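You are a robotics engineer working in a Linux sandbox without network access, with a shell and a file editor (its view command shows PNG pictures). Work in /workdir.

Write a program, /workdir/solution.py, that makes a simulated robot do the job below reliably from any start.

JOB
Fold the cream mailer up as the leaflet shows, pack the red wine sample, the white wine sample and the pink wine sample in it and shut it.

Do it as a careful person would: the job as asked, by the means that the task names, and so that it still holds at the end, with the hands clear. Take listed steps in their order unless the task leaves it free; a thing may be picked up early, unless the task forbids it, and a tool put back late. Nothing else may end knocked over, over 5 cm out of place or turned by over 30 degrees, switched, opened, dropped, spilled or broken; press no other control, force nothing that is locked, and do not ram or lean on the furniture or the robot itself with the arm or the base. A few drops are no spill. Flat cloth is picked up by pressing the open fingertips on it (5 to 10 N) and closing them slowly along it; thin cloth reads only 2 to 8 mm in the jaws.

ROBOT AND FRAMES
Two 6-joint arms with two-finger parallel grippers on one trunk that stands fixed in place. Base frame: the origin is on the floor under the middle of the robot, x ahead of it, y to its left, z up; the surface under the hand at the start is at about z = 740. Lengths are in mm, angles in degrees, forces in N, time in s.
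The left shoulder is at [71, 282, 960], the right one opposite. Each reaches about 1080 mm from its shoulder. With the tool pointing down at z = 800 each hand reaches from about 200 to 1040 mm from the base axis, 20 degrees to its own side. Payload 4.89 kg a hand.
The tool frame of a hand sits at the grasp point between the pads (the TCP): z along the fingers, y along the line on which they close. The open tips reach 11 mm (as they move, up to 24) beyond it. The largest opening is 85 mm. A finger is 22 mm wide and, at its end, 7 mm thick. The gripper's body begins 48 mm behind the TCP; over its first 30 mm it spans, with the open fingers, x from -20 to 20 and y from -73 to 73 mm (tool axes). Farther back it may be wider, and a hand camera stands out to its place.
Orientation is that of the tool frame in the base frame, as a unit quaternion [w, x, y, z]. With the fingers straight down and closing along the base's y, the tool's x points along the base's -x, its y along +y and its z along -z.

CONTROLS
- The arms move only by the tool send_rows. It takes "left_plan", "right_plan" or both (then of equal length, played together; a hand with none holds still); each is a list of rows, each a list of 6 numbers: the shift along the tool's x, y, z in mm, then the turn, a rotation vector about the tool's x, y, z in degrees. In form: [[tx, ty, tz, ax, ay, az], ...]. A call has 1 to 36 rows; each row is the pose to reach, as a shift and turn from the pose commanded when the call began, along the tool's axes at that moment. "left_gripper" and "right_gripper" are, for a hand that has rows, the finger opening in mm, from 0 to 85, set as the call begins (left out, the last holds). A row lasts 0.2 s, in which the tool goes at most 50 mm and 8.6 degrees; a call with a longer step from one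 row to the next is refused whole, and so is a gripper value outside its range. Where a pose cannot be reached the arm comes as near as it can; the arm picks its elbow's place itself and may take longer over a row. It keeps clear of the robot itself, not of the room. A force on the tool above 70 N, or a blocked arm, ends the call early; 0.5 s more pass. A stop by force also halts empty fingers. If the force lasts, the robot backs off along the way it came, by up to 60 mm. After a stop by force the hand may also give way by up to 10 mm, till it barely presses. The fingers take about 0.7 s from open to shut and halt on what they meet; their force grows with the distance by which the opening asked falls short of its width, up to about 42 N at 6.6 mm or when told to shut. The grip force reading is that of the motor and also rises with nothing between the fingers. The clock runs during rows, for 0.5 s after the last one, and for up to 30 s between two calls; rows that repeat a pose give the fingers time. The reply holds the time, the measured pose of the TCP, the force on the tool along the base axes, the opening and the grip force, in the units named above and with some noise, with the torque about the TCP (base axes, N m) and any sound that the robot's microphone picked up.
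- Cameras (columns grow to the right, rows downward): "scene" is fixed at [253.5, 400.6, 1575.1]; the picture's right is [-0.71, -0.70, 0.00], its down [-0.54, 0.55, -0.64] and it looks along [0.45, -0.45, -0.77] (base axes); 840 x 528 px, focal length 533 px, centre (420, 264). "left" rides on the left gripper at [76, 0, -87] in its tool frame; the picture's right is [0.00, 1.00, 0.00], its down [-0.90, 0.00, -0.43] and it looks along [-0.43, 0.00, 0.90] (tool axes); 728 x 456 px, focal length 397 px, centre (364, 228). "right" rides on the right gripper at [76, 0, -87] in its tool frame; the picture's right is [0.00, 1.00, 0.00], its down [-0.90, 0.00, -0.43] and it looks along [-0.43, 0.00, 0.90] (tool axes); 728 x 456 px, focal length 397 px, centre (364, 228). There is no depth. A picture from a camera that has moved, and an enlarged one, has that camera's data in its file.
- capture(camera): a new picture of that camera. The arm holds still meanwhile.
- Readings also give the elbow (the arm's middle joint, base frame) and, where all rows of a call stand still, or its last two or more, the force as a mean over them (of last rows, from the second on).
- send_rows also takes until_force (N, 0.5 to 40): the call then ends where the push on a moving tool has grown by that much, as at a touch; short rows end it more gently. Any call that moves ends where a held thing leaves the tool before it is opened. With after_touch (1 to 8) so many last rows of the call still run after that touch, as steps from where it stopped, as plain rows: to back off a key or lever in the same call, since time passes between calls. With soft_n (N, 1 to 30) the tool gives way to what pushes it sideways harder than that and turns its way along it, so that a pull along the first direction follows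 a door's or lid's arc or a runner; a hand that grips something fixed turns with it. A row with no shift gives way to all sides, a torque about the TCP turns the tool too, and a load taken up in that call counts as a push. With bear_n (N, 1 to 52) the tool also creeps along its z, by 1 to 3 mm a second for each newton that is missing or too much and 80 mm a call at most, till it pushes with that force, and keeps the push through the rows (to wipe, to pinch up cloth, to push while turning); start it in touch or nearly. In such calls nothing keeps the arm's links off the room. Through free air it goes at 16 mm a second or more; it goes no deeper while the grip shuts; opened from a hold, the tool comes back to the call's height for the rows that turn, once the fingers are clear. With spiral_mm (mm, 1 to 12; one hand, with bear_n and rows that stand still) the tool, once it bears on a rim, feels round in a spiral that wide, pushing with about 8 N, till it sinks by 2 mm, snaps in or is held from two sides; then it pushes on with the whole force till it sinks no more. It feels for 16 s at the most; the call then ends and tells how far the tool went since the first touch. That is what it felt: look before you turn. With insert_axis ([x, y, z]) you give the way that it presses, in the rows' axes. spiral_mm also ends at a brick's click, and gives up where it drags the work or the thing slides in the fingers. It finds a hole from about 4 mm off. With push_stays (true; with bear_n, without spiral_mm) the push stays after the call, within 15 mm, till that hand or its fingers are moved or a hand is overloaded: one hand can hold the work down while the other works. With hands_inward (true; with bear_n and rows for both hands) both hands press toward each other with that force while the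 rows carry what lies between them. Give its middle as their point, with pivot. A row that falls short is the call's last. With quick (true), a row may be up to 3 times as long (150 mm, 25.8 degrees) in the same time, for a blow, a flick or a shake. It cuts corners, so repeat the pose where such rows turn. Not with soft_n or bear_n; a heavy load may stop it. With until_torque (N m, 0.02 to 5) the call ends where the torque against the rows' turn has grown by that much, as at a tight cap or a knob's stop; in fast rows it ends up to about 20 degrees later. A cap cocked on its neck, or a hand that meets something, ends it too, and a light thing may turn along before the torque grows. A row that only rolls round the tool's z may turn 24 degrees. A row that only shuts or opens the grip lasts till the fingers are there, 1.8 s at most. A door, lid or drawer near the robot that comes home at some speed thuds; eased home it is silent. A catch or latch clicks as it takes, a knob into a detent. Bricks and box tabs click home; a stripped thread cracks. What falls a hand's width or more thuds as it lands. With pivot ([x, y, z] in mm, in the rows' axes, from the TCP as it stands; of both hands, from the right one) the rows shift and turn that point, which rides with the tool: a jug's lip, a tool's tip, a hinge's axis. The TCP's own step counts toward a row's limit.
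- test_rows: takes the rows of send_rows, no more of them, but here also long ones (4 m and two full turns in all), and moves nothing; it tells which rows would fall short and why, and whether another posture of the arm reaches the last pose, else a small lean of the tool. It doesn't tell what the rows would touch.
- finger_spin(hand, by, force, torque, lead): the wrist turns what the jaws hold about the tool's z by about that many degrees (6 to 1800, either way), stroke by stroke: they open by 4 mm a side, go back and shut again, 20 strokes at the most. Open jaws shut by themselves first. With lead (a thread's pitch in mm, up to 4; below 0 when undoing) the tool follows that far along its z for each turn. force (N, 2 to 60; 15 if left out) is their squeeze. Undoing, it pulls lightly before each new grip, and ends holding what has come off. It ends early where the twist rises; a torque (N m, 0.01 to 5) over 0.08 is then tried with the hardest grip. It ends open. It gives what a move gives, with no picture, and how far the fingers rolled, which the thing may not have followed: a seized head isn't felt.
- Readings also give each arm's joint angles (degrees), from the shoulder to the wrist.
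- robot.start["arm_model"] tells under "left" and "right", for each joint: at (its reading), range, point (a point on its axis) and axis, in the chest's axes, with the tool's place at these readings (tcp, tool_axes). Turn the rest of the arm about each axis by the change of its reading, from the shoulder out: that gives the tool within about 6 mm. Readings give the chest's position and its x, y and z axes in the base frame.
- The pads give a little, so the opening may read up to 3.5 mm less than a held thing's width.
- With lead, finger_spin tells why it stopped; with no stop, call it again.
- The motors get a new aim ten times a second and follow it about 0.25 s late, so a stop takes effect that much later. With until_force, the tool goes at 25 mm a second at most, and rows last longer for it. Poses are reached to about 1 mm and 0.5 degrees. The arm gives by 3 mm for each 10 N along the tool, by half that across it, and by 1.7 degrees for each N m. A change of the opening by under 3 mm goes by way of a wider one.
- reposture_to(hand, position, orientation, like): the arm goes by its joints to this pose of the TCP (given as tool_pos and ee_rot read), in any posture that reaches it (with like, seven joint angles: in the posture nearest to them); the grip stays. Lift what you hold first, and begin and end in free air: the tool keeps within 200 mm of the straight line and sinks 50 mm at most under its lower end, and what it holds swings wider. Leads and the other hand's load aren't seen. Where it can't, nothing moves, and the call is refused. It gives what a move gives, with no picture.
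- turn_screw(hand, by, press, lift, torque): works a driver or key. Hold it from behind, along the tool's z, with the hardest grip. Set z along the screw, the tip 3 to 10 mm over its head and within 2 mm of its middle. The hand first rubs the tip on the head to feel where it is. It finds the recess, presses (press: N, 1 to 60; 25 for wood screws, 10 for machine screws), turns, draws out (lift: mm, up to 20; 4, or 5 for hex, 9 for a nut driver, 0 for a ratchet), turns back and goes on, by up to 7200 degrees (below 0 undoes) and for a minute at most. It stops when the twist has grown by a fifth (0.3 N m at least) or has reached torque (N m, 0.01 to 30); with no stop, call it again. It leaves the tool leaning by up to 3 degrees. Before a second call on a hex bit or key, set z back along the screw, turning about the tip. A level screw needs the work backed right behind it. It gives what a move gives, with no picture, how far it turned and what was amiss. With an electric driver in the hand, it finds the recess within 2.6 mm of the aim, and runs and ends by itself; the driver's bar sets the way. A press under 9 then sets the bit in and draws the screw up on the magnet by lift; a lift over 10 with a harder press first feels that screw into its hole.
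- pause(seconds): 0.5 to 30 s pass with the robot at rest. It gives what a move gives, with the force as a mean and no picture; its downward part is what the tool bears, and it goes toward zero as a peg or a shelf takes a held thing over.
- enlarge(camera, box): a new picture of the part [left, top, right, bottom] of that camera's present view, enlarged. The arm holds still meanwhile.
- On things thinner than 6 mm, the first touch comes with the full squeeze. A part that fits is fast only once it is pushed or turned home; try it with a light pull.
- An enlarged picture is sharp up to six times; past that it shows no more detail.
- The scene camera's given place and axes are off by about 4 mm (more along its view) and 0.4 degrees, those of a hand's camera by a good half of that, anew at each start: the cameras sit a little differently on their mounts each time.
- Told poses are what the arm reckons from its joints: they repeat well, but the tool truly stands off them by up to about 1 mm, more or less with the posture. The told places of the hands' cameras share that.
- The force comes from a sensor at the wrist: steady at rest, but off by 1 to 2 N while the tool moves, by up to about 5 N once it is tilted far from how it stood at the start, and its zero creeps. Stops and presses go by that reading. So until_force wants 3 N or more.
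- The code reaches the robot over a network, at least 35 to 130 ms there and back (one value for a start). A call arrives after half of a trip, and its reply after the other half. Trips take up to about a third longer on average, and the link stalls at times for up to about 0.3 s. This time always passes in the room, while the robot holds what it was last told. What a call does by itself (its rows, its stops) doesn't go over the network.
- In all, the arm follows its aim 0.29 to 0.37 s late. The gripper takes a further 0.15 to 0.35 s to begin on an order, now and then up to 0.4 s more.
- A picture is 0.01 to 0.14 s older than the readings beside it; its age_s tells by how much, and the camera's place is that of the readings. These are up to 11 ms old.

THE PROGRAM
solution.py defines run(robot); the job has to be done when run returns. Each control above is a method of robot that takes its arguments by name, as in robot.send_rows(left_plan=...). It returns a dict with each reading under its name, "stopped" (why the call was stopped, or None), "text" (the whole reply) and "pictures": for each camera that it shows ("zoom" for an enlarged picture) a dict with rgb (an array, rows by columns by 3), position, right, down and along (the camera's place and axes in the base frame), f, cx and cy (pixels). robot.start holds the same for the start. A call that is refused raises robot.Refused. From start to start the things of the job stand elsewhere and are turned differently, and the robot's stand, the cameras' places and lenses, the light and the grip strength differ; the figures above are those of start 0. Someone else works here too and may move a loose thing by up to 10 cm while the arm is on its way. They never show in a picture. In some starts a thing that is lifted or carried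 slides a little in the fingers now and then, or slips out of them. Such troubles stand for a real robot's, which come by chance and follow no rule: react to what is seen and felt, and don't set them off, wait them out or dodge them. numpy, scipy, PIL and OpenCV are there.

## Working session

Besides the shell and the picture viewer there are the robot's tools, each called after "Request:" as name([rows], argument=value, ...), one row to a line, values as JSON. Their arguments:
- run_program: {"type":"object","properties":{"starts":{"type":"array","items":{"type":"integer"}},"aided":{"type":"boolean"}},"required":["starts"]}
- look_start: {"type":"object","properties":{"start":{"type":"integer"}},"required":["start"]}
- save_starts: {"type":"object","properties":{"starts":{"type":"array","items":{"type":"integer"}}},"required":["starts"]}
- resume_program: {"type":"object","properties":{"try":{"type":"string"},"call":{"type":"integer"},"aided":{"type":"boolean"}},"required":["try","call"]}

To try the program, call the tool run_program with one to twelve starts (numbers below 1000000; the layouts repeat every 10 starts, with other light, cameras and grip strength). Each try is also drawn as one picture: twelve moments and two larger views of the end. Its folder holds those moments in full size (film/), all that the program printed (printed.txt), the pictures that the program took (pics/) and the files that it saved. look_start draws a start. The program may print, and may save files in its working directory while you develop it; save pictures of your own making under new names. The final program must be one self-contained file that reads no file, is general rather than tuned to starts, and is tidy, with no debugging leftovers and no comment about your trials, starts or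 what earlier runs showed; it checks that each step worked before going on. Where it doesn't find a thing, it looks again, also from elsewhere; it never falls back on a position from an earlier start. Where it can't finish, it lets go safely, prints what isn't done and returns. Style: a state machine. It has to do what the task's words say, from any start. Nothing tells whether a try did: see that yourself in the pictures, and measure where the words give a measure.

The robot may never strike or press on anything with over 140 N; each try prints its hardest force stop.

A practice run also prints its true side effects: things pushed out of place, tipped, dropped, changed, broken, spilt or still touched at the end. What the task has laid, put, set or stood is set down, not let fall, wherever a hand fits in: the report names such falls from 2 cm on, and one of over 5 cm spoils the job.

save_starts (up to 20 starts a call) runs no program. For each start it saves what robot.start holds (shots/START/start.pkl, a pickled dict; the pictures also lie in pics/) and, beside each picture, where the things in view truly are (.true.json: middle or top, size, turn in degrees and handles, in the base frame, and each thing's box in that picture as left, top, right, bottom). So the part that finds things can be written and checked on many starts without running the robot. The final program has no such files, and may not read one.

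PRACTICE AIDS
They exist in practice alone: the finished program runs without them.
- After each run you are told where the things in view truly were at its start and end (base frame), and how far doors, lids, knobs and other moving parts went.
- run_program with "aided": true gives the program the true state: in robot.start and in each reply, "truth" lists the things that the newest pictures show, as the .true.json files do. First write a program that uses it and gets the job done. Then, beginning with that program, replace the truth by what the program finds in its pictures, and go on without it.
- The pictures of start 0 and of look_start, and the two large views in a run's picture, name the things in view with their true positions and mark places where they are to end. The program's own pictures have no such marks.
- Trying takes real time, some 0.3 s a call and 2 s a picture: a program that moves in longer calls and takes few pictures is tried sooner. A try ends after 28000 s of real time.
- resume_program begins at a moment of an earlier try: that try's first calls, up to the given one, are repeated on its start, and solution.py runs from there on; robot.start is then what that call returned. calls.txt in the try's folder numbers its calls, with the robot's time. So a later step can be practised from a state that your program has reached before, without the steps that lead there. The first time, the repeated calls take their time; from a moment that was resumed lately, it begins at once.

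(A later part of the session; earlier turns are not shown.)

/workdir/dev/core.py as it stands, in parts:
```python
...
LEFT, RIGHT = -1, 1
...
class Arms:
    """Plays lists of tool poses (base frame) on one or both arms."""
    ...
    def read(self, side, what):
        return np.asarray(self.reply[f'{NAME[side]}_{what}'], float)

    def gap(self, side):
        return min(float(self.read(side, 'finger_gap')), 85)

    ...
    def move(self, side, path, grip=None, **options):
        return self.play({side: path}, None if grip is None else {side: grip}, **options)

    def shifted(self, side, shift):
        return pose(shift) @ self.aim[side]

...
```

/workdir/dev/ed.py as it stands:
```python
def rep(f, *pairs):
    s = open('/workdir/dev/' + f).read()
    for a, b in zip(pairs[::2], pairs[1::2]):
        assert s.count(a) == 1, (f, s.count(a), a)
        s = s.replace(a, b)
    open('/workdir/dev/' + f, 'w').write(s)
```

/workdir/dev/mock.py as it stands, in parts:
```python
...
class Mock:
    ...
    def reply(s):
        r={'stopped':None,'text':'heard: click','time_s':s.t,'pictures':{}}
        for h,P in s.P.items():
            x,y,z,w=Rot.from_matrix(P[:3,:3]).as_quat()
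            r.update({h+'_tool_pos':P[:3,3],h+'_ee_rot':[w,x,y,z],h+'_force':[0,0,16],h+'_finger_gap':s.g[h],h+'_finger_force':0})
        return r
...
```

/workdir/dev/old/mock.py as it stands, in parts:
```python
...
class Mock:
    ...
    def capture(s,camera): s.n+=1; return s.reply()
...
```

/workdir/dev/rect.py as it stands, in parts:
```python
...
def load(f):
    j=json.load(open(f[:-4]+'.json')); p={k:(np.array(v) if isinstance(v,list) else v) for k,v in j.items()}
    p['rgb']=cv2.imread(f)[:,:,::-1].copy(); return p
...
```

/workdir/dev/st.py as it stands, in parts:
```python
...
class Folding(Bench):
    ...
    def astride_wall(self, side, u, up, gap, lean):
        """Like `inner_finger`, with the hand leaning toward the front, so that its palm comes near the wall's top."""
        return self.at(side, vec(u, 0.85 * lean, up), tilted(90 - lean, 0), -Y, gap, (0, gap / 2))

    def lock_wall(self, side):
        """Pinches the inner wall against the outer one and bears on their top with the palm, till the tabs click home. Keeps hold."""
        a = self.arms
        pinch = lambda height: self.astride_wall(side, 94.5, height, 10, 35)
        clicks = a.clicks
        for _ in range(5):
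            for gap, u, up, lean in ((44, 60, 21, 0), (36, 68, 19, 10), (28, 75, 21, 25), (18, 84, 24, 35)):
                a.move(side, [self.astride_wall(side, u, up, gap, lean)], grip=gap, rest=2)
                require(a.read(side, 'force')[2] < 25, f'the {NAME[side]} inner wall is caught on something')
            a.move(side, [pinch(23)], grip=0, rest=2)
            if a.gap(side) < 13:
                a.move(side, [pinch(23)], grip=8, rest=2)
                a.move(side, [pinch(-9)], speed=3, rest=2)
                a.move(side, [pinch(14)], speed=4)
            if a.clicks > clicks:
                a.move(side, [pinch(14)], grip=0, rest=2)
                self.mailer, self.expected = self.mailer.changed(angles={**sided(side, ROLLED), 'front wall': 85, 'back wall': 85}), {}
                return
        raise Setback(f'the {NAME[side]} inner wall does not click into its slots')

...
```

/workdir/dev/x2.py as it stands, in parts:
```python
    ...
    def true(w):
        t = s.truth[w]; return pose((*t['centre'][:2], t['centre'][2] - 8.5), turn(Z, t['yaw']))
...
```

```bash
cd /workdir; cp dev/old/solution_v63.py solution.py; for r in runs/065_*; do echo $r; sed -n '/== roll_inner_walls/,$p' $r/trace.txt | cut -c1-250; done
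```

```text
runs/065_start102
#167 == roll_inner_walls (507 s real)
#168 t=305 stand_walls | l[-190.3  -31.5  310.4] F[-0.4 -0.7 -0.2] g0.0 | r*[104.8  -1.  140.5] F[0.3 0.1 0.7] g78.8 
#170 t=307 stand_walls | l[-190.   -31.6  310.5] F[-0.3 -0.1  0.6] g0.0 | r*[104.8  -0.3  76. ] F[0.2 0.1 0.7] g78.8 
#171 t=308 stand_walls | l[-190.1  -31.6  310.5] F[-0.4 -0.   0.3] g0.0 | r*[105.   -0.7  68.5] F[0.4 0.3 5.4] g78.8 
#172 t=310 stand_walls | l[-190.   -31.6  310.5] F[-0.9 -0.3  0.4] g0.0 | r*[103.1   0.2  66. ] F[0.8 0.  6.9] g65.5 
#173 t=312 stand_walls | l[-190.   -31.6  310.5] F[-0.8 -0.1  0. ] g0.0 | r*[102.3  -0.1  62.9] F[0.2 0.2 6.2] g53.5 
#174 t=313 stand_walls | l[-190.1  -31.6  310.5] F[-0.2 -0.4  0. ] g0.0 | r*[100.6  -0.   59.3] F[ 0.5 -0.4  5.3] g41.2 
#175 t=314 stand_walls | l[-190.1  -31.6  310.5] F[-0.5 -0.3  0.2] g0.0 | r*[98.9 -0.3 55.3] F[1.2 0.2 6.3] g29.2 
#176 t=316 stand_walls | l[-190.   -31.6  310.5] F[-0.2 -0.4  0.4] g0.0 | r*[97.2 -0.5 52. ] F[0.9 0.2 6.1] g16.3 
#177 t=319 roll_wall | l*[-221.2    0.2   33. ] F[-2.5 -4.3  0. ] g52.4 | r[97.  -0.5 52. ] F[ 0.1 -0.1  6.3] g16.3 
#178 t=329 roll_wall | l*[-83.   -0.3  29. ] F[-0.4  0.7  2.2] g52.4 | r[97.5 -0.4 52.5] F[ 0.1 -0.3  8.4] g16.3 
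#179 t=331 lock_wall | l*[-83.5  -0.2  22.4] F[-2.9  0.3  3.6] g43.2 | r[97.6 -0.4 52.5] F[ 0.4 -0.5  7.8] g16.3 
#180 t=332 lock_wall | l*[-85.6   5.8  20.5] F[ 0.2  0.6 -0.1] g36.0 | r[97.4 -0.3 53.7] F[0.2 1.  3.4] g16.3 ['stopped in row 4 (left hand): the held thing left the tool; the commanded pose is now the measured one']
#181 t=333 lock_wall | l*[-86.3   8.   20.3] F[0.2 0.  1.3] g36.0 | r*[98.   0.3 52.4] F[-0.3 -0.4  9.6] g16.3 
#182 t=334 lock_wall | l*[-89.2  21.1  22. ] F[-1.8 -0.7  2. ] g28.3 | r[98.   0.6 52.2] F[ 0.9 -0.5  9.8] g16.3 
#183 t=337 lock_wall | l*[-92.5  29.2  24.6] F[0.8 1.1 1.7] g18.4 | r[97.7  0.6 52.2] F[ 0.2 -0.4  9.5] g16.8 
#184 t=338 lock_wall | l*[-99.3  28.8  23. ] F[ 0.4 -0.7  0. ] g9.6 | r[97.9  0.6 51.9] F[ 0.2 -0.4  9.1] g16.3 
#185   peek lwt=69.3 liw=110.8 rwt=1.2 riw=1.3
#186 t=340 lock_wall | l*[-99.5  29.1  23.5] F[-0.7  1.1  0.5] g10.0 | r[97.6  0.8 51.8] F[ 0.5 -0.1  9.1] g16.3 
#187   peek lwt=68.4 liw=111.6 rwt=1.2 riw=1.3
#188 t=344 lock_wall | l*[-99.8  29.4  14. ] F[-4.1 -2.5 50. ] g10.3 | r[97.8 -0.2 51.9] F[-0.2  0.2  7.3] g16.3 ['heard: click, click']
#189   peek lwt=94.0 liw=86.5 rwt=1.2 riw=1.3
#190 t=346 lock_wall | l*[-99.9  29.   14.2] F[-1.   1.4  1.8] g10.3 | r[97.6  0.6 51.8] F[ 0.8 -0.2  8.9] g16.3 
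#191   peek lwt=94.1 liw=86.3 rwt=1.2 riw=1.3
#192 t=348 lock_wall | l*[-100.    28.8   14.3] F[-1.2  0.3  1.1] g10.0 | r[97.5  0.6 51.8] F[ 0.5 -0.2  9.1] g16.3 
#193   peek lwt=94.1 liw=86.4 rwt=1.2 riw=1.3
#194 t=350 roll_inner_walls | l[-99.7  29.2  14.8] F[-2.2  0.8  2.6] g10.0 | r*[190.7  -9.7 188.4] F[-0.3  0.1  0.3] g18.4 
#195 t=352 observe | l[-99.7  29.2  14.8] F[-1.2  1.5  2.8] g9.6 | r*[190.7 -28.1 308.6] F[0.4 0.2 0.3] g0.0 
#196 observe s98 0.4s box [644.4  53.2] -92.3 err [2.4 1.2] -1.3 bw=88/87 fw=85/91 lbe=90/90 lfe=90/90 liw=89/86 low=92/90 lwt=91/94 rbe=78/83 rfe=78/87 row=44/44
#197 t=356 roll_wall | l[-99.   15.9  14.9] F[0.3 1.9 2.5] g9.6 | r*[220.8   0.3  30.8] F[1.4 0.6 1. ] g52.0 
#198 t=366 roll_wall | l[-99.   15.7  14.8] F[-0.5  2.   2.6] g9.2 | r*[83.   0.4 27.2] F[-0.6  0.1  2.9] g52.0 
#199 t=367 lock_wall | l[-99.9  15.6  14.5] F[-3.5  1.4  2.6] g9.2 | r*[83.3  0.2 21.8] F[4.1 0.1 5.7] g45.6 
#200 t=368 lock_wall | l[-101.1   16.2   14.8] F[-4.9  1.9  2.8] g9.2 | r*[87.1  7.8 18.7] F[ 2.3 -2.3  3.5] g36.0 
#201 t=370 lock_wall | l[-102.3   16.6   14.7] F[-0.5  1.1  1.8] g9.2 | r*[89.8 20.2 22.2] F[-0.9 -0.4  1.3] g31.6 ['stopped in row 4 (right hand): the held thing left the tool; the commanded pose is now the measured one']
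#202 t=371 lock_wall | l*[-101.4   17.2   14.5] F[-6.5  4.7  2.9] g9.2 | r*[91.3 20.9 21.6] F[ 7.3 -3.3  4.4] g27.6 
#203   peek lwt=94.1 liw=86.4 rwt=94.7 riw=66.0
#204 t=373 lock_wall | l[-102.    17.6   15. ] F[1.  0.6 0.6] g9.2 | r*[94.7 27.8 24.9] F[-1.7  1.4 -0.3] g22.1 ['stopped in row 4 (right hand): the held thing left the tool; the commanded pose is now the measured one']
#205 t=374 lock_wall | l*[-101.5   18.2   15.2] F[-6.1  4.7  3.1] g9.2 | r*[94.1 28.9 25.1] F[ 2.7 -3.1  2.8] g19.9 
#206   peek lwt=93.9 liw=86.5 rwt=77.4 riw=90.7
#207 t=375 lock_wall | l[-100.4   18.1   14.5] F[-3.1  6.9  1.9] g9.2 | r*[100.1  29.2  25.4] F[ 2.9 -4.9  4.8] g10.0 
#208   peek lwt=93.9 liw=86.5 rwt=70.4 riw=109.7
#209 t=378 lock_wall | l[-99.5  16.8  15. ] F[-1.7  0.9  3.3] g9.2 | r*[100.8  29.   26. ] F[ 1.9 -0.  -0.2] g9.6 
#210   peek lwt=93.9 liw=86.6 rwt=79.7 riw=100.6
#211 t=382 lock_wall | l[-100.5   16.    14.2] F[-4.6  2.6  1.9] g9.2 | r*[100.   29.2  13.2] F[ 7.1 -3.  46. ] g10.8 ['heard: click, click']
#212   peek lwt=93.9 liw=86.6 rwt=93.6 riw=86.8
#213 t=383 lock_wall | l[-100.3   16.6   14.9] F[-4.6  0.6  3. ] g9.2 | r*[100.   28.8  14. ] F[ 3.1 -1.3  1.5] g10.8 
#214   peek lwt=93.9 liw=86.6 rwt=93.6 riw=86.8
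#215 t=385 lock_wall | l[-100.3   17.    14.8] F[-4.3  1.2  3.5] g9.2 | r*[100.2  28.7  14.1] F[ 3.5 -1.6  1.6] g10.3 
#216   peek lwt=93.9 liw=86.6 rwt=93.7 riw=86.8
#217 t=387 carry_box | l*[-99.7  58.   15.3] F[-5.5  2.8  6.7] g9.2 | r*[100.2  77.1  14.6] F[ 3.6 -2.8  0.7] g10.0 
#218 t=389 carry_box | l*[-99.1  17.   15.9] F[-2.2  1.9  5.3] g30.0 | r*[99.7 29.3 15.7] F[-0.3  0.1  1.1] g30.4 
#219 t=391 carry_box | l*[-100.1    0.3  150. ] F[ 0.1  0.5 -1. ] g30.0 | r*[ 99.9  -0.3 150.4] F[-0.5  0.2  0. ] g30.4 
#220 t=394 observe | l*[-189.3  -30.6  310.4] F[-0.2  0.1  0.7] g0.0 | r*[189.  -30.6 311. ] F[0.2 0.4 0.1] g0.0 
#222 observe s398 0.6s box [689.   48.1] -87.6 err [-1.  -0.9] 0.4 bw=87/87 fw=91/91 lbe=90/90 lfe=90/90 liw=89/87 low=89/90 lwt=91/93 rbe=90/90 rfe=90/90 riw=89/87 row=90/90 rwt=91/93
runs/065_start8832
#167 == roll_inner_walls (515 s real)
#168 t=311 stand_walls | l[-189.4  -34.5  310.2] F[ 0.7  0.3 -1.6] g0.0 | r*[105.8   0.6 140.1] F[0.4 0.5 0.7] g78.0 
#170 t=312 stand_walls | l[-189.2  -34.4  310.2] F[ 0.6  0.4 -1.6] g0.0 | r*[105.6  -0.3  76.5] F[-0.   0.3  0.5] g78.0 
#171 t=314 stand_walls | l[-189.2  -34.5  310.3] F[ 0.9  0.8 -2. ] g0.0 | r*[105.3   1.1  68.4] F[1.4 0.1 3.7] g78.3 
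#172 t=316 stand_walls | l[-189.2  -34.5  310.3] F[ 0.5  0.2 -2.3] g0.0 | r*[103.6   0.3  65.8] F[0.6 0.3 6.1] g64.5 
#173 t=317 stand_walls | l[-189.1  -34.5  310.3] F[ 0.5  0.4 -2.1] g0.0 | r*[102.7   1.2  63. ] F[2.2 1.3 6.8] g53.7 
#174 t=318 stand_walls | l[-189.1  -34.5  310.3] F[ 0.2  0.4 -1.6] g0.0 | r*[100.9   0.3  59.3] F[1.5 0.3 5.1] g39.6 
#175 t=320 stand_walls | l[-189.2  -34.5  310.3] F[ 0.4  1.1 -1.8] g0.0 | r*[99.2  0.4 56.2] F[2.4 0.8 6.5] g30.0 
#176 t=322 stand_walls | l[-189.2  -34.5  310.3] F[ 0.7  1.2 -1.5] g0.0 | r*[97.8  0.7 52.5] F[1.4 0.4 6.9] g16.8 
#177 t=325 roll_wall | l*[-221.4   -0.3   32.1] F[ 1.4  2.1 -4.8] g51.9 | r[97.6  0.8 52.5] F[0.4 0.4 6.5] g16.8 
#178 t=335 roll_wall | l*[-83.1  -0.1  28.5] F[0.6 0.3 1.9] g51.9 | r[97.7  0.7 52.4] F[0.5 0.7 6.6] g16.8 
#179 t=336 lock_wall | l*[-81.8  -0.   21.5] F[0.2 0.1 1.2] g44.4 | r[97.7  0.7 52.5] F[0.8 0.2 6.9] g16.8 
#180 t=339 lock_wall | l*[-85.4   8.4  20. ] F[ 0.6 -0.1 -0.3] g36.9 | r[97.7  0.7 52.5] F[0.8 0.4 6.2] g16.8 
#181 t=340 lock_wall | l*[-88.7  21.2  21.4] F[-0.6  0.1 -0.5] g27.9 | r[97.6  0.7 52.6] F[0.4 0.4 6.9] g16.8 
#182 t=342 lock_wall | l*[-92.2  28.4  24.8] F[-0.7 -1.1 -0.4] g18.3 | r[97.5  0.9 53.6] F[0.5 0.4 3.7] g16.8 ['stopped in row 4 (left hand): the held thing left the tool; the commanded pose is now the measured one']
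#183 t=343 lock_wall | l*[-92.3  28.7  24.9] F[-1.4 -2.2  0.7] g18.3 | r*[97.5  0.4 52.4] F[0.4 1.3 8.9] g17.7 
#184 t=345 lock_wall | l*[-98.9  28.7  24.5] F[-2.4 -7.3  5.6] g9.6 | r[97.7  0.2 51.2] F[0.2 0.8 7.9] g15.9 
#185   peek lwt=69.9 liw=110.2 rwt=1.2 riw=1.2
#186 t=347 lock_wall | l*[-99.1  28.3  24.6] F[-2.3 -2.1 -1.3] g9.6 | r[97.7  0.1 50. ] F[0.4 0.9 4.2] g16.5 
#187   peek lwt=69.5 liw=110.6 rwt=1.2 riw=1.2
#188 t=352 lock_wall | l*[-98.6  29.   13.3] F[-4.5 -3.6 49.4] g9.9 | r[97.9 -0.8 49.5] F[-0.2  2.7  2.5] g19.2 ['heard: click, click']
#189   peek lwt=89.5 liw=90.9 rwt=1.2 riw=1.2
#190 t=354 lock_wall | l*[-98.6  28.7  14.4] F[-0.4 -4.6  1.4] g9.9 | r[98.  -0.1 49.8] F[0.7 1.3 4.3] g19.2 
#191   peek lwt=89.8 liw=90.6 rwt=1.2 riw=1.2
#192 t=355 lock_wall | l*[-98.6  28.9  14.4] F[-1.3 -4.2  1.4] g9.9 | r[97.9 -0.1 49.8] F[0.5 1.4 4.1] g19.2 
#193   peek lwt=89.8 liw=90.7 rwt=1.2 riw=1.2
#194 t=358 roll_inner_walls | l[-99.7  29.7  14.8] F[-2.2 -0.9  1.7] g9.6 | r*[190.1  -9.9 188.5] F[-0.   0.7  0.1] g18.0 
#195 t=360 observe | l[-99.7  29.6  14.8] F[-2.4 -1.6  1.8] g9.6 | r*[191.2 -27.  308.8] F[-0.7  0.6 -0.5] g0.0 
#196 observe s99 0.4s box [648.8  56.9] -93.1 err [3.8 2.9] -1.1 bw=86/84 fw=85/87 lbe=90/90 lfe=90/90 liw=89/91 low=91/90 lwt=91/90 rbe=78/79 rfe=81/83 row=38/39
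#197 t=364 roll_wall | l[-97.2  13.1  14.8] F[-1.4 -1.6  2.5] g9.6 | r*[221.4   0.   31. ] F[-2.8  1.3  1. ] g51.9 
#198 t=374 roll_wall | l[-97.4  13.   14.7] F[-2.9 -1.2  2.8] g9.3 | r*[82.7  0.3 28.2] F[-0.5  1.2  3. ] g52.5 
#199 t=375 lock_wall | l[-98.   12.5  14.6] F[-5.1 -2.1  2.4] g9.3 | r*[85.1  0.7 21.5] F[6.5 1.6 4.4] g44.7 
#200 t=376 lock_wall | l[-99.6  12.8  14.3] F[-2.1 -1.8 -1.2] g9.3 | r*[88.4  6.7 18.2] F[-0.6  0.5  0.9] g37.5 ['stopped in row 4 (right hand): the held thing left the tool; the commanded pose is now the measured one']
#201 t=378 lock_wall | l*[-99.5  13.8  14.9] F[-7.9 -0.9  1.4] g9.3 | r*[87.9  8.4 19.4] F[5.8 0.5 1. ] g36.3 
#202   peek lwt=89.8 liw=90.7 rwt=91.3 riw=59.5
#203 t=380 lock_wall | l[-100.7   14.1   14.8] F[-1.1 -0.1 -1.1] g9.3 | r*[91.  21.2 23.9] F[-1.7 -0.1  2.3] g28.5 ['stopped in row 4 (right hand): the held thing left the tool; the commanded pose is now the measured one']
#204 t=380 lock_wall | l*[-100.1   14.    14.6] F[-9.2  0.6  1.2] g9.3 | r*[90.8 21.  22.8] F[ 3.9 -0.9  6.2] g29.1 
#205   peek lwt=89.8 liw=90.7 rwt=91.2 riw=67.1
#206 t=383 lock_wall | l[-100.7   14.6   14.8] F[-2.5 -1.1 -1.5] g9.6 | r*[95.  29.1 25. ] F[-1.1  0.4  0.4] g18.3 ['stopped in row 4 (right hand): the held thing left the tool; the commanded pose is now the measured one']
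#207 t=384 lock_wall | l*[-100.5   14.5   14.5] F[-11.    1.3   0.5] g9.3 | r*[95.3 29.5 24.7] F[ 6.6 -1.2  4.1] g19.5 
#208   peek lwt=89.7 liw=90.8 rwt=74.7 riw=94.9
#209 t=386 lock_wall | l[-99.   14.1  14.6] F[-7.5  2.3  1.4] g9.3 | r*[100.4  29.2  24.7] F[ 4.2 -2.5  5.5] g9.9 
#210   peek lwt=89.6 liw=90.8 rwt=72.4 riw=107.7
#211 t=388 lock_wall | l[-98.9  14.   14.6] F[-7.4  2.6  1.7] g9.3 | r*[100.5  29.3  24.5] F[ 0.9 -2.9  5.1] g10.8 
#212   peek lwt=89.6 liw=90.9 rwt=73.9 riw=106.3
#213 t=391 lock_wall | l[-99.5  13.4  13.9] F[-7.2  2.2 -1.6] g9.3 | r*[100.3  29.5  13.8] F[ 5.4 -2.3 50.1] g10.8 ['heard: click, click']
#214   peek lwt=89.6 liw=90.9 rwt=89.7 riw=90.7
#215 t=393 lock_wall | l[-98.7  13.9  14.5] F[-7.   0.   1.3] g9.3 | r*[100.6  29.2  14.4] F[ 3.8 -3.   3.9] g10.8 
#216   peek lwt=89.6 liw=90.9 rwt=90.4 riw=90.0
#217 t=395 lock_wall | l[-98.7  14.2  14.6] F[-6.6  0.8  0.4] g9.3 | r*[100.7  29.2  14.4] F[ 3.9 -3.   4. ] g10.5 
#218   peek lwt=89.6 liw=90.9 rwt=90.5 riw=90.0
#219 t=397 carry_box | l*[-94.9  50.3  14.8] F[-7.1  2.8  0.2] g9.3 | r*[103.8  75.3  14.8] F[ 3.8 -4.6  3.4] g10.5 
#220 t=399 carry_box | l*[-96.8  13.3  15.8] F[-1.4 -0.5  1.2] g30.0 | r*[100.8  29.1  15.2] F[-1.2  1.2  3.1] g30.3 
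#221 t=402 carry_box | l*[-99.2  -0.3 150. ] F[-0.2 -0.4 -0.6] g30.0 | r*[100.    0.4 149.9] F[-0.1  0.1  0. ] g30.3 
#222 t=404 observe | l*[-189.7  -30.3  309.9] F[ 1.1  1.1 -2.5] g0.0 | r*[189.3 -30.  310. ] F[-1.1  0.9  0. ] g0.0 
#224 observe s364 0.7s box [687.7  48.8] -86.9 err [-1.3 -0.2] 0.1 bw=84/84 fw=89/87 lbe=90/90 lfe=90/90 liw=89/91 low=89/90 lwt=91/88 rbe=90/90 rfe=90/90 riw=89/90 row=92/90 rwt=91/89
```

```bash
cd /workdir/dev; cat > probe_wall.py <<'EOF'
def run(robot):
    np.set_printoptions(precision=1, suppress=True, linewidth=200)
    a = Arms(robot); T = {}
    def peek(tag):
        T.clear()
        for cam in ('scene', 'right'):
            T.update({t['name'][13:]: t for t in robot.capture(camera=cam).get('truth') or []})
        print(tag, 'F', a.read(LEFT, 'force'), 'M', a.read(LEFT, 'moment'), 'z', a.read(LEFT, 'tool_pos'), 'g', a.gap(LEFT), 'RF', a.read(RIGHT, 'force'), [l for l in a.reply['text'].split('\n') if 'heard' in l],
              [(n, T[n]['now']) for n in ('left wall top', 'left inner wall', 'left outer wall', 'front wall', 'back wall') if n in T], T.get('', {}).get('centre'))
    go = lambda dz, **k: a.move(LEFT, [a.shifted(LEFT, dz * Z)], **k)
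    go(-32.5, speed=3, rest=2); peek('pressed')
    go(23, speed=4); peek('eased')
    go(0, grip=14, rest=2); peek('opened')
    go(-23, speed=3, rest=2); peek('again')
    go(23, speed=4); peek('eased')
    go(0, grip=0, rest=2); peek('shut')
EOF
cat core.py probe_wall.py > ../solution.py
```

```text
(no output)
```

Request:
resume_program(try="063_start8832", call=185, aided=true)

```text
start 8832: the program ran to its end; ended at 363 s after 18 calls; force stops 0; side effects: club box right front ear is still touched; club box right back ear is still touched; club box left side is still touched; club box left roll is still touched; club box left inner is still touched; picture: runs/066_start8832/film.png
truly, at the start (base frame, mm): cream mailer middle [756.0, 189.0, 741.0], turned -65.0 degrees; red wine sample middle [732.0, 491.0, 748.0], turned 166.0 degrees; cream mailer inside top [760.0, 191.0, 743.0], turned -65.0 degrees; white wine sample middle [895.0, 527.0, 748.0], turned -65.0 degrees; pink wine sample middle [846.0, -189.0, 748.0], turned -47.0 degrees; cream mailer right front ear middle [729.0, 37.0, 741.0], turned to -0.0 degrees (shut 90.0, open 0.0); cream mailer right inner wall middle [844.0, 2.0, 741.0], turned to 0.0 degrees (shut 90.0, open 0.0); cream mailer right wall top middle [829.0, 33.0, 741.0], turned to 0.0 degrees (shut 90.0, open 0.0); cream mailer right outer wall middle [814.0, 66.0, 741.0], turned to -0.0 degrees (shut 90.0, open 0.0); cream mailer front wall middle [674.0, 150.0, 741.0], turned to 0.0 degrees (shut 90.0, open 0.0); cream mailer right back ear middle [891.0, 113.0, 741.0], turned to 0.0 degrees (shut 90.0, open 0.0); cream mailer left inner wall middle [668.0, 376.0, 741.0], turned to 0.0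 degrees (shut 90.0, open 0.0); cream mailer left wall top middle [683.0, 344.0, 741.0], turned to 0.0 degrees (shut 90.0, open 0.0); cream mailer left front ear middle [621.0, 265.0, 741.0], turned to -0.0 degrees (shut 90.0, open 0.0); cream mailer left outer wall middle [698.0, 312.0, 741.0], turned to -0.0 degrees (shut 90.0, open 0.0); cream mailer back wall middle [839.0, 228.0, 741.0], turned to -0.0 degrees (shut 90.0, open 0.0)
truly, at the end (base frame, mm): cream mailer middle [644.0, 53.0, 742.0], turned -92.0 degrees; red wine sample middle [689.0, 585.0, 748.0], turned 90.0 degrees; cream mailer inside top [648.0, 53.0, 743.0], turned -92.0 degrees; white wine sample middle [895.0, 527.0, 748.0], turned -65.0 degrees; pink wine sample middle [846.0, -332.0, 748.0], turned -90.0 degrees; cream mailer left inner wall middle [646.0, 150.0, 775.0], turned to 90.7 degrees (shut 90.0, open 0.0); cream mailer left outer wall middle [647.0, 157.0, 774.0], turned to 89.7 degrees (shut 90.0, open 0.0); cream mailer left back ear middle [682.0, 152.0, 775.0], turned to 89.5 degrees (shut 90.0, open 0.0); cream mailer left wall top middle [647.0, 153.0, 807.0], turned to 89.8 degrees (shut 90.0, open 0.0); cream mailer left front ear middle [612.0, 154.0, 775.0], turned to 89.5 degrees (shut 90.0, open 0.0); cream mailer right front ear middle [606.0, -48.0, 775.0], turned to 83.7 degrees (shut 90.0, open 0.0); cream mailer right back ear middle [677.0, -51.0, 775.0], turned to 81.4 degrees (shut 90.0, open 0.0); cream mailer right outer wall middle [640.0, -75.0, 763.0], turned to 40.8 degrees (shut 90.0, open 0.0); cream mailer right wall top middle [639.0, -102.0, 786.0], turned to 1.1 degrees (shut 90.0, open 0.0); cream mailer right inner wall middle [638.0, -127.0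, 810.0], turned to 1.2 degrees (shut 90.0, open 0.0); cream mailer right lid wing middle [711.0, -65.0, 863.0], turned to 0.6 degrees (shut 90.0, open 0.0)
truly, parts that move: cream mailer right front ear turns from 90 (shut) to 0 (open) degrees: -0 at the start, -0 to 86.1 on the way, 83.7 at the end; cream mailer right inner wall turns from 90 (shut) to 0 (open) degrees: 0 at the start, 0 to 1.2 on the way, 1.2 at the end; cream mailer right wall top turns from 90 (shut) to 0 (open) degrees: 0 at the start, 0 to 1.2 on the way, 1.1 at the end; cream mailer right outer wall turns from 90 (shut) to 0 (open) degrees: -0 at the start, -0 to 40.9 on the way, 40.8 at the end; cream mailer front wall turns from 90 (shut) to 0 (open) degrees: 0 at the start, 0 to 0 on the way, 0 at the end; cream mailer right back ear turns from 90 (shut) to 0 (open) degrees: 0 at the start, 0 to 82.3 on the way, 81.4 at the end; cream mailer left inner wall turns from 90 (shut) to 0 (open) degrees: 0 at the start, 0 to 112.7 on the way, 90.7 at the end; cream mailer left wall top turns from 90 (shut) to 0 (open) degrees: 0 at the start, 0 to 89.9 on the way, 89.8 at the end
pressed F [-7.   5.5 52.7] M [ 0.   0.1 -0.3] z [653.4 153.1 775.7] g 9.6 RF [ 1.7 -0.9  3.1] ['heard: click, click'] [('left wall top', 81.6), ('left inner wall', 98.8), ('left outer wall', 90.0)] [643.0, 54.0, 741.0]
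eased F [-2.3  2.4  2.5] M [-0.2 -0.6 -0.3] z [653.6 153.1 775.5] g 9.6 RF [ 0.6 -0.9  2.5] [] [('left wall top', 84.5), ('left inner wall', 96.0), ('left outer wall', 89.6)] [643.0, 53.0, 741.0]
opened F [-2.5  1.8  1.9] M [-0.2 -0.3 -0.1] z [653.3 153.3 775.6] g 14.4 RF [ 1.7 -0.2  2.9] [] [('left wall top', 83.5), ('left inner wall', 95.9), ('left outer wall', 89.6)] [643.0, 53.0, 741.0]
again F [-3.3  1.6 47.1] M [-0.2  1.4 -0.1] z [652.5 152.3 773.2] g 14.4 RF [ 0.9 -0.8  2.1] [] [('left wall top', 89.9), ('left inner wall', 89.8), ('left outer wall', 90.4)] [643.0, 53.0, 741.0]
eased F [0.8 2.2 1.7] M [-0.3 -0.  -0.2] z [653.3 153.1 774.9] g 14.4 RF [-0.4 -0.9  3. ] [] [('left wall top', 89.8), ('left inner wall', 89.6), ('left outer wall', 89.7)] [643.0, 53.0, 741.0]
shut F [-6.   3.2  7.5] M [-0.2  0.3 -0.4] z [653.1 153.1 774.8] g 9.6 RF [ 0.7 -0.5  4.8] [] [('left wall top', 89.8), ('left inner wall', 90.7), ('left outer wall', 89.7)] [644.0, 53.0, 742.0]
```

```bash
cd /workdir; cp dev/old/solution_v63.py solution.py
```

```text
(no output)
```

```bash
cd /workdir/dev; cat ed.py; python3 - <<'EOF'
from ed import rep
rep('st.py', '''        pinch = lambda height: self.astride_wall(side, 94.5, height, 10, 35)
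        clicks = a.clicks
''', '''        pinch = lambda height: self.astride_wall(side, 94.5, height, 10, 35)

        def bear(gap, height):
            a.move(side, [pinch(height)], grip=gap, rest=2)
            a.move(side, [pinch(-9)], speed=3, rest=2)
            a.move(side, [pinch(14)], speed=4)
        clicks = a.clicks
''')
rep('st.py', '''                a.move(side, [pinch(23)], grip=8, rest=2)
                a.move(side, [pinch(-9)], speed=3, rest=2)
                a.move(side, [pinch(14)], speed=4)
            if a.clicks > clicks:
''', '''                bear(8, 23)
            if a.clicks > clicks:
                bear(14, 14)                        # with the fingers eased, the palm alone seats the wall's top
''')
EOF
sed -n '/def lock_wall/,/def grasp_wall/p' st.py; ls . old
```

```text
def rep(f, *pairs):
    s = open('/workdir/dev/' + f).read()
    for a, b in zip(pairs[::2], pairs[1::2]):
        assert s.count(a) == 1, (f, s.count(a), a)
        s = s.replace(a, b)
    open('/workdir/dev/' + f, 'w').write(s)
    def lock_wall(self, side):
        """Pinches the inner wall against the outer one and bears on their top with the palm, till the tabs click home. Keeps hold."""
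        a = self.arms
        pinch = lambda height: self.astride_wall(side, 94.5, height, 10, 35)

        def bear(gap, height):
            a.move(side, [pinch(height)], grip=gap, rest=2)
            a.move(side, [pinch(-9)], speed=3, rest=2)
            a.move(side, [pinch(14)], speed=4)
        clicks = a.clicks
        for _ in range(5):
            for gap, u, up, lean in ((44, 60, 21, 0), (36, 68, 19, 10), (28, 75, 21, 25), (18, 84, 24, 35)):
                a.move(side, [self.astride_wall(side, u, up, gap, lean)], grip=gap, rest=2)
                require(a.read(side, 'force')[2] < 25, f'the {NAME[side]} inner wall is caught on something')
            a.move(side, [pinch(23)], grip=0, rest=2)
            if a.gap(side) < 13:
                bear(8, 23)
            if a.clicks > clicks:
                bear(14, 14)                        # with the fingers eased, the palm alone seats the wall's top
                a.move(side, [pinch(14)], grip=0, rest=2)
                self.mailer, self.expected = self.mailer.changed(angles={**sided(side, ROLLED), 'front wall': 85, 'back wall': 85}), {}
                return
        raise Setback(f'the {NAME[side]} inner wall does not click into its slots')

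    def grasp_wall(self, side):
.:
bench.py
col.py
col2.py
core.py
dbg.py
e1.py
e2.py
e3.py
eb.py
ebs.py
ed.py
ev.py
eyes.py
job.py
job_old.py
last.sh
lib0.py
lid.py
mk.sh
mkd.sh
mock.py
mocklog.pkl
model.py
mont.py
old
ov.py
pk.py
pk_old.py
probe103.py
probe_lid.py
probe_wall.py
r175.txt
r210.txt
r300.txt
rect.py
res.py
sm.py
st.py
t.py
tl.sh
tr.py
v1.py
v2.py
vv.py
x1.py
x10.py
x11.py
x2.py
x3.py
x4.py
x5.py
x6.py
x7.py
x8.py
x9.py

old:
core.py
dbg.py
dr.py
job_036.py
mock.py
pk.py
r1.py
r2.py
r3.py
solution_v53.py
solution_v59.py
solution_v63.py
st.py
st_036.py
tm.py
v48
v53
```

```bash
cd /workdir; python3 - <<'EOF'
import json,glob
for s in range(10):
    T={}
    for f in glob.glob(f'shots/{s}/pics/*.true.json'):
        d=json.load(open(f))
        for t in (d if isinstance(d,list) else d.get('things',d)):
            T[t['name']]=t
    print(s, [(n.split()[0], [round(c) for c in t['centre'][:2]], round(t['yaw'])) for n,t in T.items() if not n.startswith('cream mailer ') and 'centre' in t])
EOF
```

```text
0 [('cream', [753, -89], -110), ('red', [688, 323], -172), ('white', [891, 257], -151), ('pink', [807, -398], 158)]
1 [('cream', [736, -152], -91), ('red', [775, 181], 91), ('white', [949, 209], -85), ('pink', [802, -473], -7)]
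2 [('cream', [756, 189], -65), ('red', [732, 491], 166), ('white', [895, 527], -65), ('pink', [846, -189], -47)]
3 [('cream', [714, 83], -84), ('red', [801, 374], -155), ('white', [1004, 289], -152), ('pink', [980, -104], -32)]
4 [('cream', [766, 79], -130), ('red', [706, 307], -44), ('white', [865, 364], 134), ('pink', [812, -312], 143)]
5 [('cream', [861, -40], 129), ('red', [803, 346], 163), ('white', [1100, 302], 71), ('pink', [822, -421], -74)]
6 [('cream', [754, 69], -52), ('red', [709, 401], -114), ('white', [888, 410], -69), ('pink', [749, -397], 177)]
7 [('cream', [740, -12], -75), ('red', [933, 243], 167), ('white', [753, 427], 102), ('pink', [780, -322], -84)]
8 [('cream', [724, -12], -71), ('red', [803, 294], 35), ('white', [664, 323], -63), ('pink', [703, -400], 3)]
9 [('cream', [836, 54], 55), ('red', [878, 386], 83), ('white', [773, 548], 139), ('pink', [780, -266], 85)]
```

View /workdir/pics/scenes0.png

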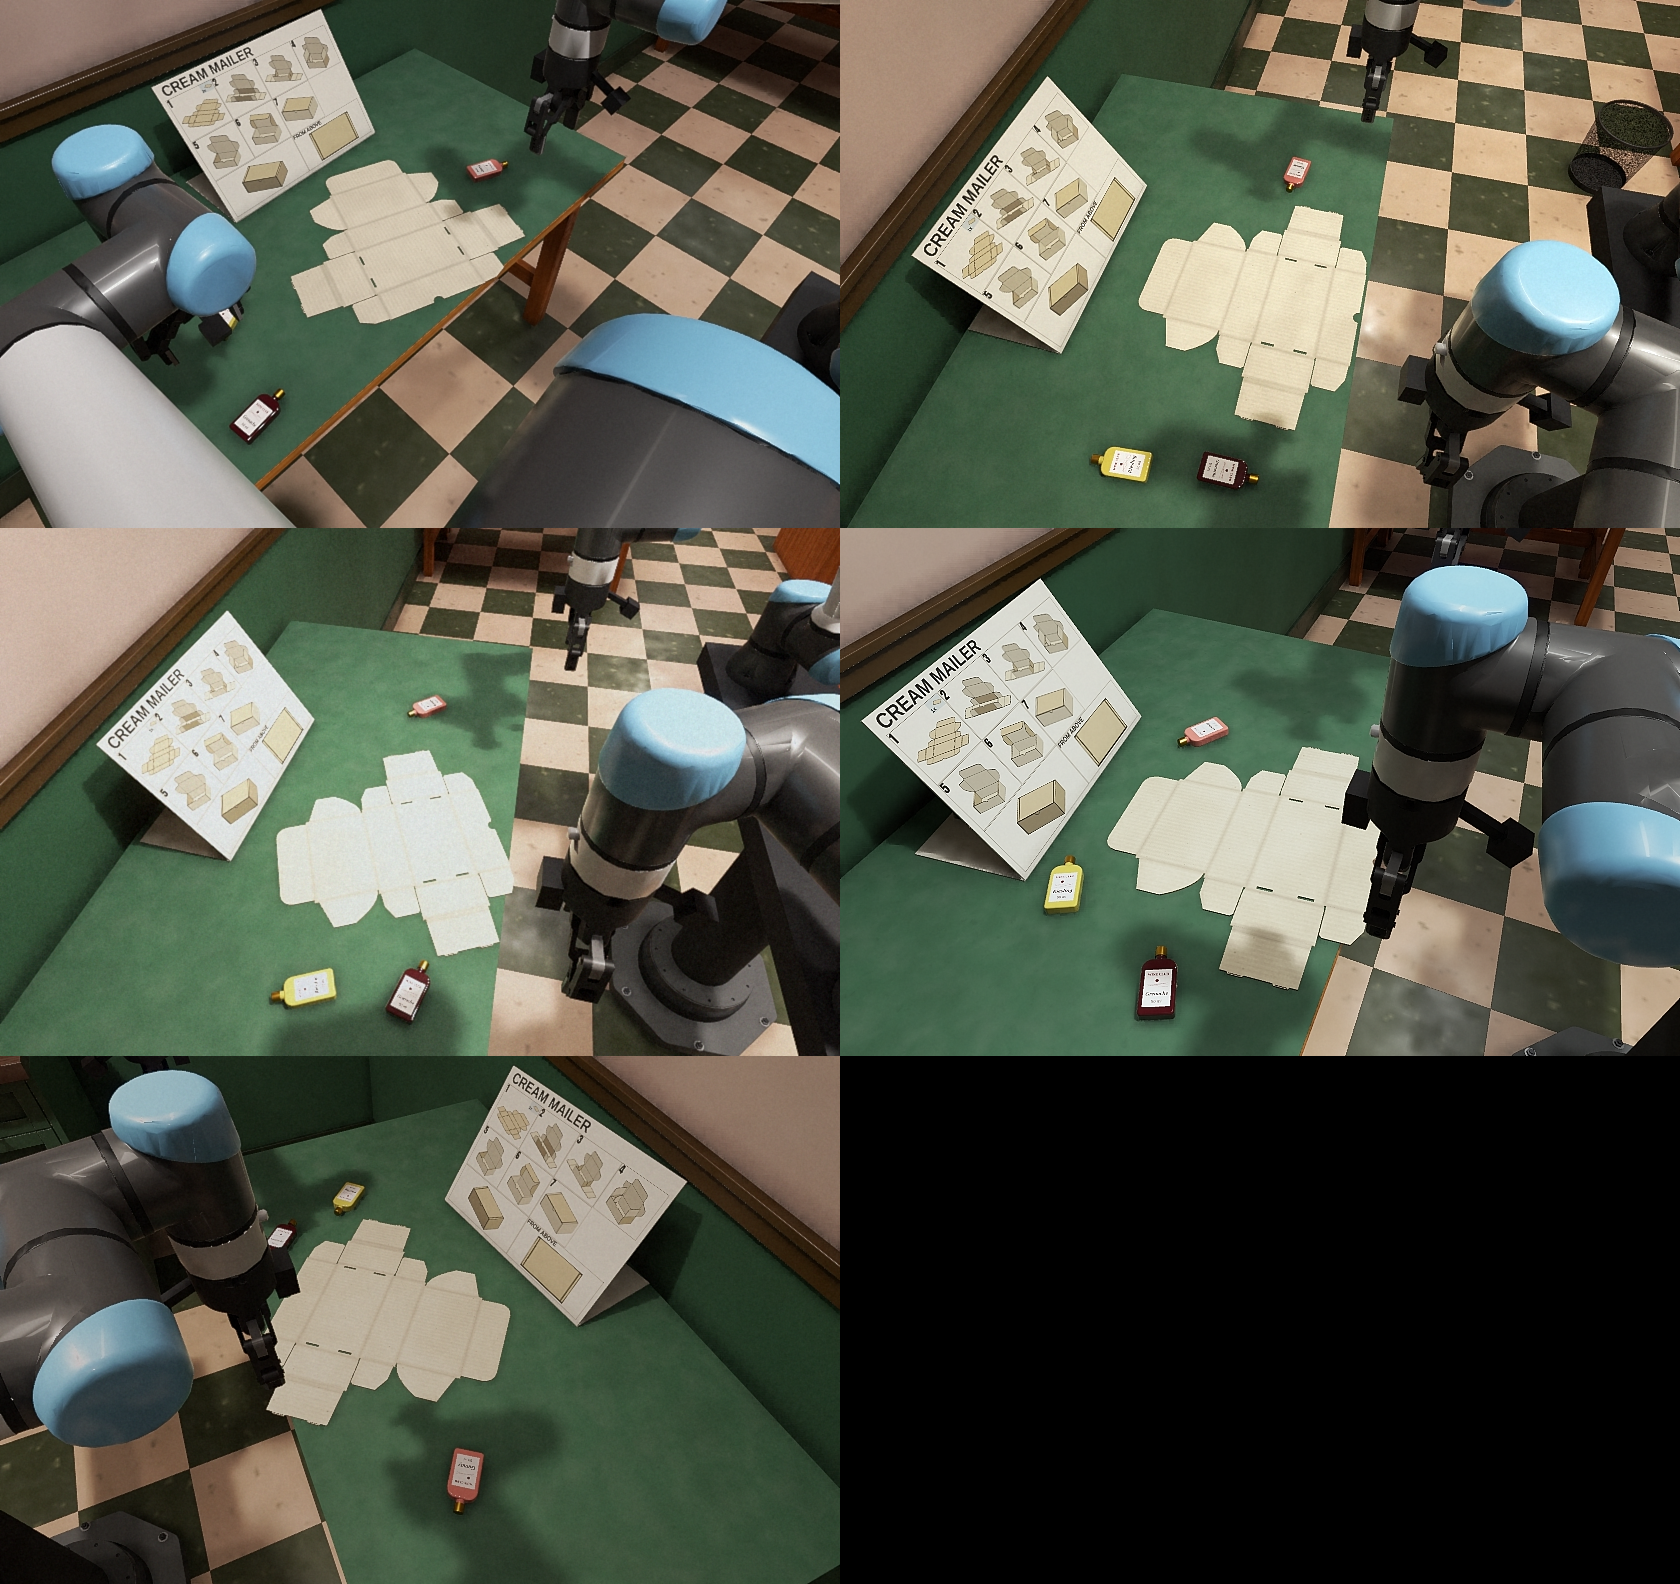

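```bash
cd /workdir/dev; ls -la mock.py; cat mock.py
```

```text
-rw-r--r-- 1 agent agent 6972 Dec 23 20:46 mock.py
"""kinematic stand-in for the robot with stubbed vision: mock.py layout [v]"""
import sys, os, numpy as np, traceback
sys.path.insert(0,'/workdir'); sys.path.insert(0,'/workdir/dev'); os.chdir('/tmp')
import model as M, solution as S
from scipy.spatial.transform import Rotation as Rot
import json
SH={'front wall':'fw','back wall':'bw','lid':'lid','tuck flap':'tf'}
for n in('left','right'):
    for a,b in(('front ear','fe'),('back ear','be'),('wing','lw'),('outer wall','ow'),('wall top','wt'),('inner wall','iw')): SH[f'{n} {a}']=n[0]+b
class Mock:
    mock=True
    class Refused(Exception): pass
    def __init__(s,verbose=True):
        s.P={'left':M.T([700,330,990],M.frame(-M.Z,-M.X)),'right':M.T([590,-250,1040],M.frame(-M.Z,-M.X))}; s.g={'left':85,'right':85}
        s.t=0; s.n=0; s.verbose=verbose; s.q={h:M.ik(h,P)['q'] for h,P in s.P.items()}; s.start=s.reply(); s.job=None; s.log=[]
    def reply(s):
        r={'stopped':None,'text':'heard: click','time_s':s.t,'pictures':{}}
        for h,P in s.P.items():
            x,y,z,w=Rot.from_matrix(P[:3,:3]).as_quat()
            r.update({h+'_tool_pos':P[:3,3],h+'_ee_rot':[w,x,y,z],h+'_force':[0,0,16],h+'_finger_gap':s.g[h],h+'_finger_force':0})
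        return r
    def pause(s,seconds): s.n+=1; return s.reply()
    def test_rows(s,**k):
        (h,rows),=k.items(); h=h[:-5]; s.n+=1
        K=[M.ik(h,s.P[h]@M.T(r[:3],Rot.from_rotvec(r[3:],degrees=True).as_matrix())) for r in rows]
        return {'text':'every row is in reach' if all(x and x['ok'] for x in K) else 'no'}
    def send_rows(s,**k):
        s.n+=1; P0=dict(s.P); hs=[h for h in P0 if h+'_plan' in k]; N=len(k[hs[0]+'_plan'])
        who=[fr.name for fr in traceback.extract_stack() if fr.name not in ('call','send','play','move','send_rows')][-1]
        for h in hs:
            if h+'_gripper' in k:
                s.g[h]=k[h+'_gripper']
                if s.g[h]==0: s.g[h]={'lock_wall':9.3,'hold_lid':2.8,'pick':46}.get(who,0)
        W=dict(D=0,q5=90,q6=0,dq=0,gg=999,aa=999,tab=999,arm=999,q3=0,bot=999); bad=''; pan=(999,'')
        J=s.job; edge=J.edge or 606
        for i in range(N):
            for h in hs:
                r=k[h+'_plan'][i]; P=P0[h]@M.T(r[:3],Rot.from_rotvec(r[3:],degrees=True).as_matrix())
                d,a=M.dist(s.P[h],P)
                if d>50 or a>8.6: bad+=' STEP'
                s.P[h]=P; K=M.ik(h,P); q=K['q']
                if not K['ok']: bad+=f' UNREACH{i}'
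                W['D']=max(W['D'],K['D']); W['q5']=min(W['q5'],q[4],180-q[4]); W['q6']=max(W['q6'],abs(q[5])); W['q3']=max(W['q3'],q[2]); W['dq']=max(W['dq'],abs(q-s.q[h]).max()); s.q[h]=q
                p=M.tf(P,np.vstack(M.gripper(s.g[h])[2:])); p=p[p[:,0]>edge-3]
                if len(p): W['tab']=min(W['tab'],p[:,2].min()-740)
                W['arm']=min(W['arm'],min([min(a[2],b[2])-r-740 for a,b,r in K['caps'] if max(a[0],b[0])+r>edge]+[999]))
                if who not in('pick','move_aside','release'):
                    if J.mailer and who not in('turn_blank','pull_blank','feel_table','lay') and J.lane is not None and abs(J.box[0,3]-edge)<90:
                        G=M.tf(S.inv(J.goal())@P,M.gpts(s.g[h])[0][::3]); FOOT.append((who,G[G[:,2]<26]))
                    G=M.tf(P,M.gpts(s.g[h])[0][::7]); G=G[G[:,2]<800]
                    for b in J.bottles.values():
                        if len(G): W['bot']=min(W['bot'],np.linalg.norm(np.maximum(abs(S.apply(S.inv(b.place),G)-(0,0,8.5))-(23,48,8.5),0),axis=1).min())
            free=who in FREE or (i<N-1 and s.prev in('observe',) )
            if J.mailer and (free or i%3==0 or i==N-1):
                A={SH[n]:a for n,a in (s.future or J.mailer.angles).items()}
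                R=M.check(J.box,{h:(s.P[h],s.g[h]) for h in s.P},A if free else None,quiet=True); W['gg']=min(W['gg'],R['gg']); W['aa']=min(W['aa'],R['aa'])
                if free: pan=min([pan]+[(v,f'{kk[0][0]}-{kk[1]}@{i}') for kk,v in R.items() if isinstance(kk,tuple) and kk[0] in hs and kk[1]!='base'])
        if 'bear_n' in k or 'until_force' in k:
            for h in hs:
                z=M.tf(s.P[h],np.vstack(M.gripper(s.g[h])))[:,2].min()
                if z<760: s.P[h]=M.T([0,0,(743 if 'bear_n' in k else 740)-z])@s.P[h]
        s.t+=N*.2+.6; s.prev=who
        s.log.append(dict(n=s.n,tag=who,B=J.mailer and J.box,A=J.mailer and {SH[n]:a for n,a in J.mailer.angles.items()},H={h:(s.P[h],s.g[h]) for h in s.P}))
        warn=bad or W['D']>805 or W['q5']<15 or W['q6']>168 or W['dq']>20 or W['gg']<15 or W['aa']<15 or W['tab']<-1 or W['arm']<20 or pan[0]<10 or W['bot']<15
        if s.verbose or warn: print(f"  #{s.n} t={s.t:.0f} {who} {'+'.join(hs)} {N}rows",' '.join(f'{a}={b:.0f}' for a,b in W.items() if b!=999),f'{pan[1]}={pan[0]:.0f}' if pan[1] else '','<<<<'+bad if warn else '')
        return s.reply()
    prev=''; future=None
FOOT=[]
FREE=('observe','leave_box','let_go','overview','lay','back_box','flap_is_inside')
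k=int(sys.argv[1]); FAR=int(os.environ.get('FAR',0))
T={t['name']:t for c in('left','right','scene') for t in json.load(open(f'/workdir/shots/{k}/pics/000_{c}.true.json'))['things']}
place=lambda t:S.pose((t['centre'][0]+FAR*(k!=5),t['centre'][1],740),S.turn(S.Z,t['yaw']))
class J(S.Job):
    def view(s,side): return None
    def confirm(s,*a): pass
    def calibrate(s,*a): pass
    def slid(s,*a): return 0
    def survey(s):
        s.overview(); s.mailer=S.Thing(S.MAILER,place(T['cream mailer'])); s.edge=(654 if k==5 else 606)+FAR
        s.bottles={w:S.Thing(S.BOTTLE,place(T[w+' wine sample'])) for w in('red','white','pink')}
        P=S.Chart([]).points; s.room=P,(P[...,0]>s.edge+64)&(P[...,0]<1000)&(P[...,1]>-440)&(P[...,1]<590)
        return 'make_room'
    def observe(s,sides=(-1,1)):
        r.future={**s.mailer.angles,**s.expected}; super().observe(sides); r.future=None
    def sight(s,side,w): return s.bottles[w].place
    def locate(s,views,expected,turned): return s.mailer.changed(angles=expected)
    inside={}
    def lay(s,side,end,lean,way):
        super().lay(side,end,lean,way); s.inside[S.WINES[len(s.berths)]]=S.Thing(S.BOTTLE,s.box@S.pose((63*way,4,3)))
r=Mock(sys.argv[2:3]==['v']); job=r.job=J(r)
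S.bottles_in=lambda *a:job.inside; S.scan=lambda t,v,n,A:t.changed(angles={n:90}); S.support=lambda *a:100; S.find_bottles=lambda *a:dict(job.bottles)
for n in 'make_room place_blank move_aside turn_blank shove raise_back_wall fold_wings shut_lid'.split():
    def wrap(n=n,f=getattr(J,n)):
        def g(s,*a):
            out=f(s,*a)
            if n in('move_aside','turn_blank','shove'): print(n,a[0] if n!='shove' else '',s.bottles[a[0]].place[:2,3] if n=='move_aside' else '','lane',s.lane)
            return out
        return g
    setattr(J,n,wrap())
if sys.argv[2:3]==['s']: J.raise_front_wall=lambda s:None
job.run(); print('layout',k,'lane',job.lane,'time',round(r.t),'calls',r.n)
import pickle; pickle.dump(r.log,open(f'/tmp/mock{k}.pkl','wb'))
pickle.dump(FOOT,open('/tmp/foot.pkl','wb'))
```

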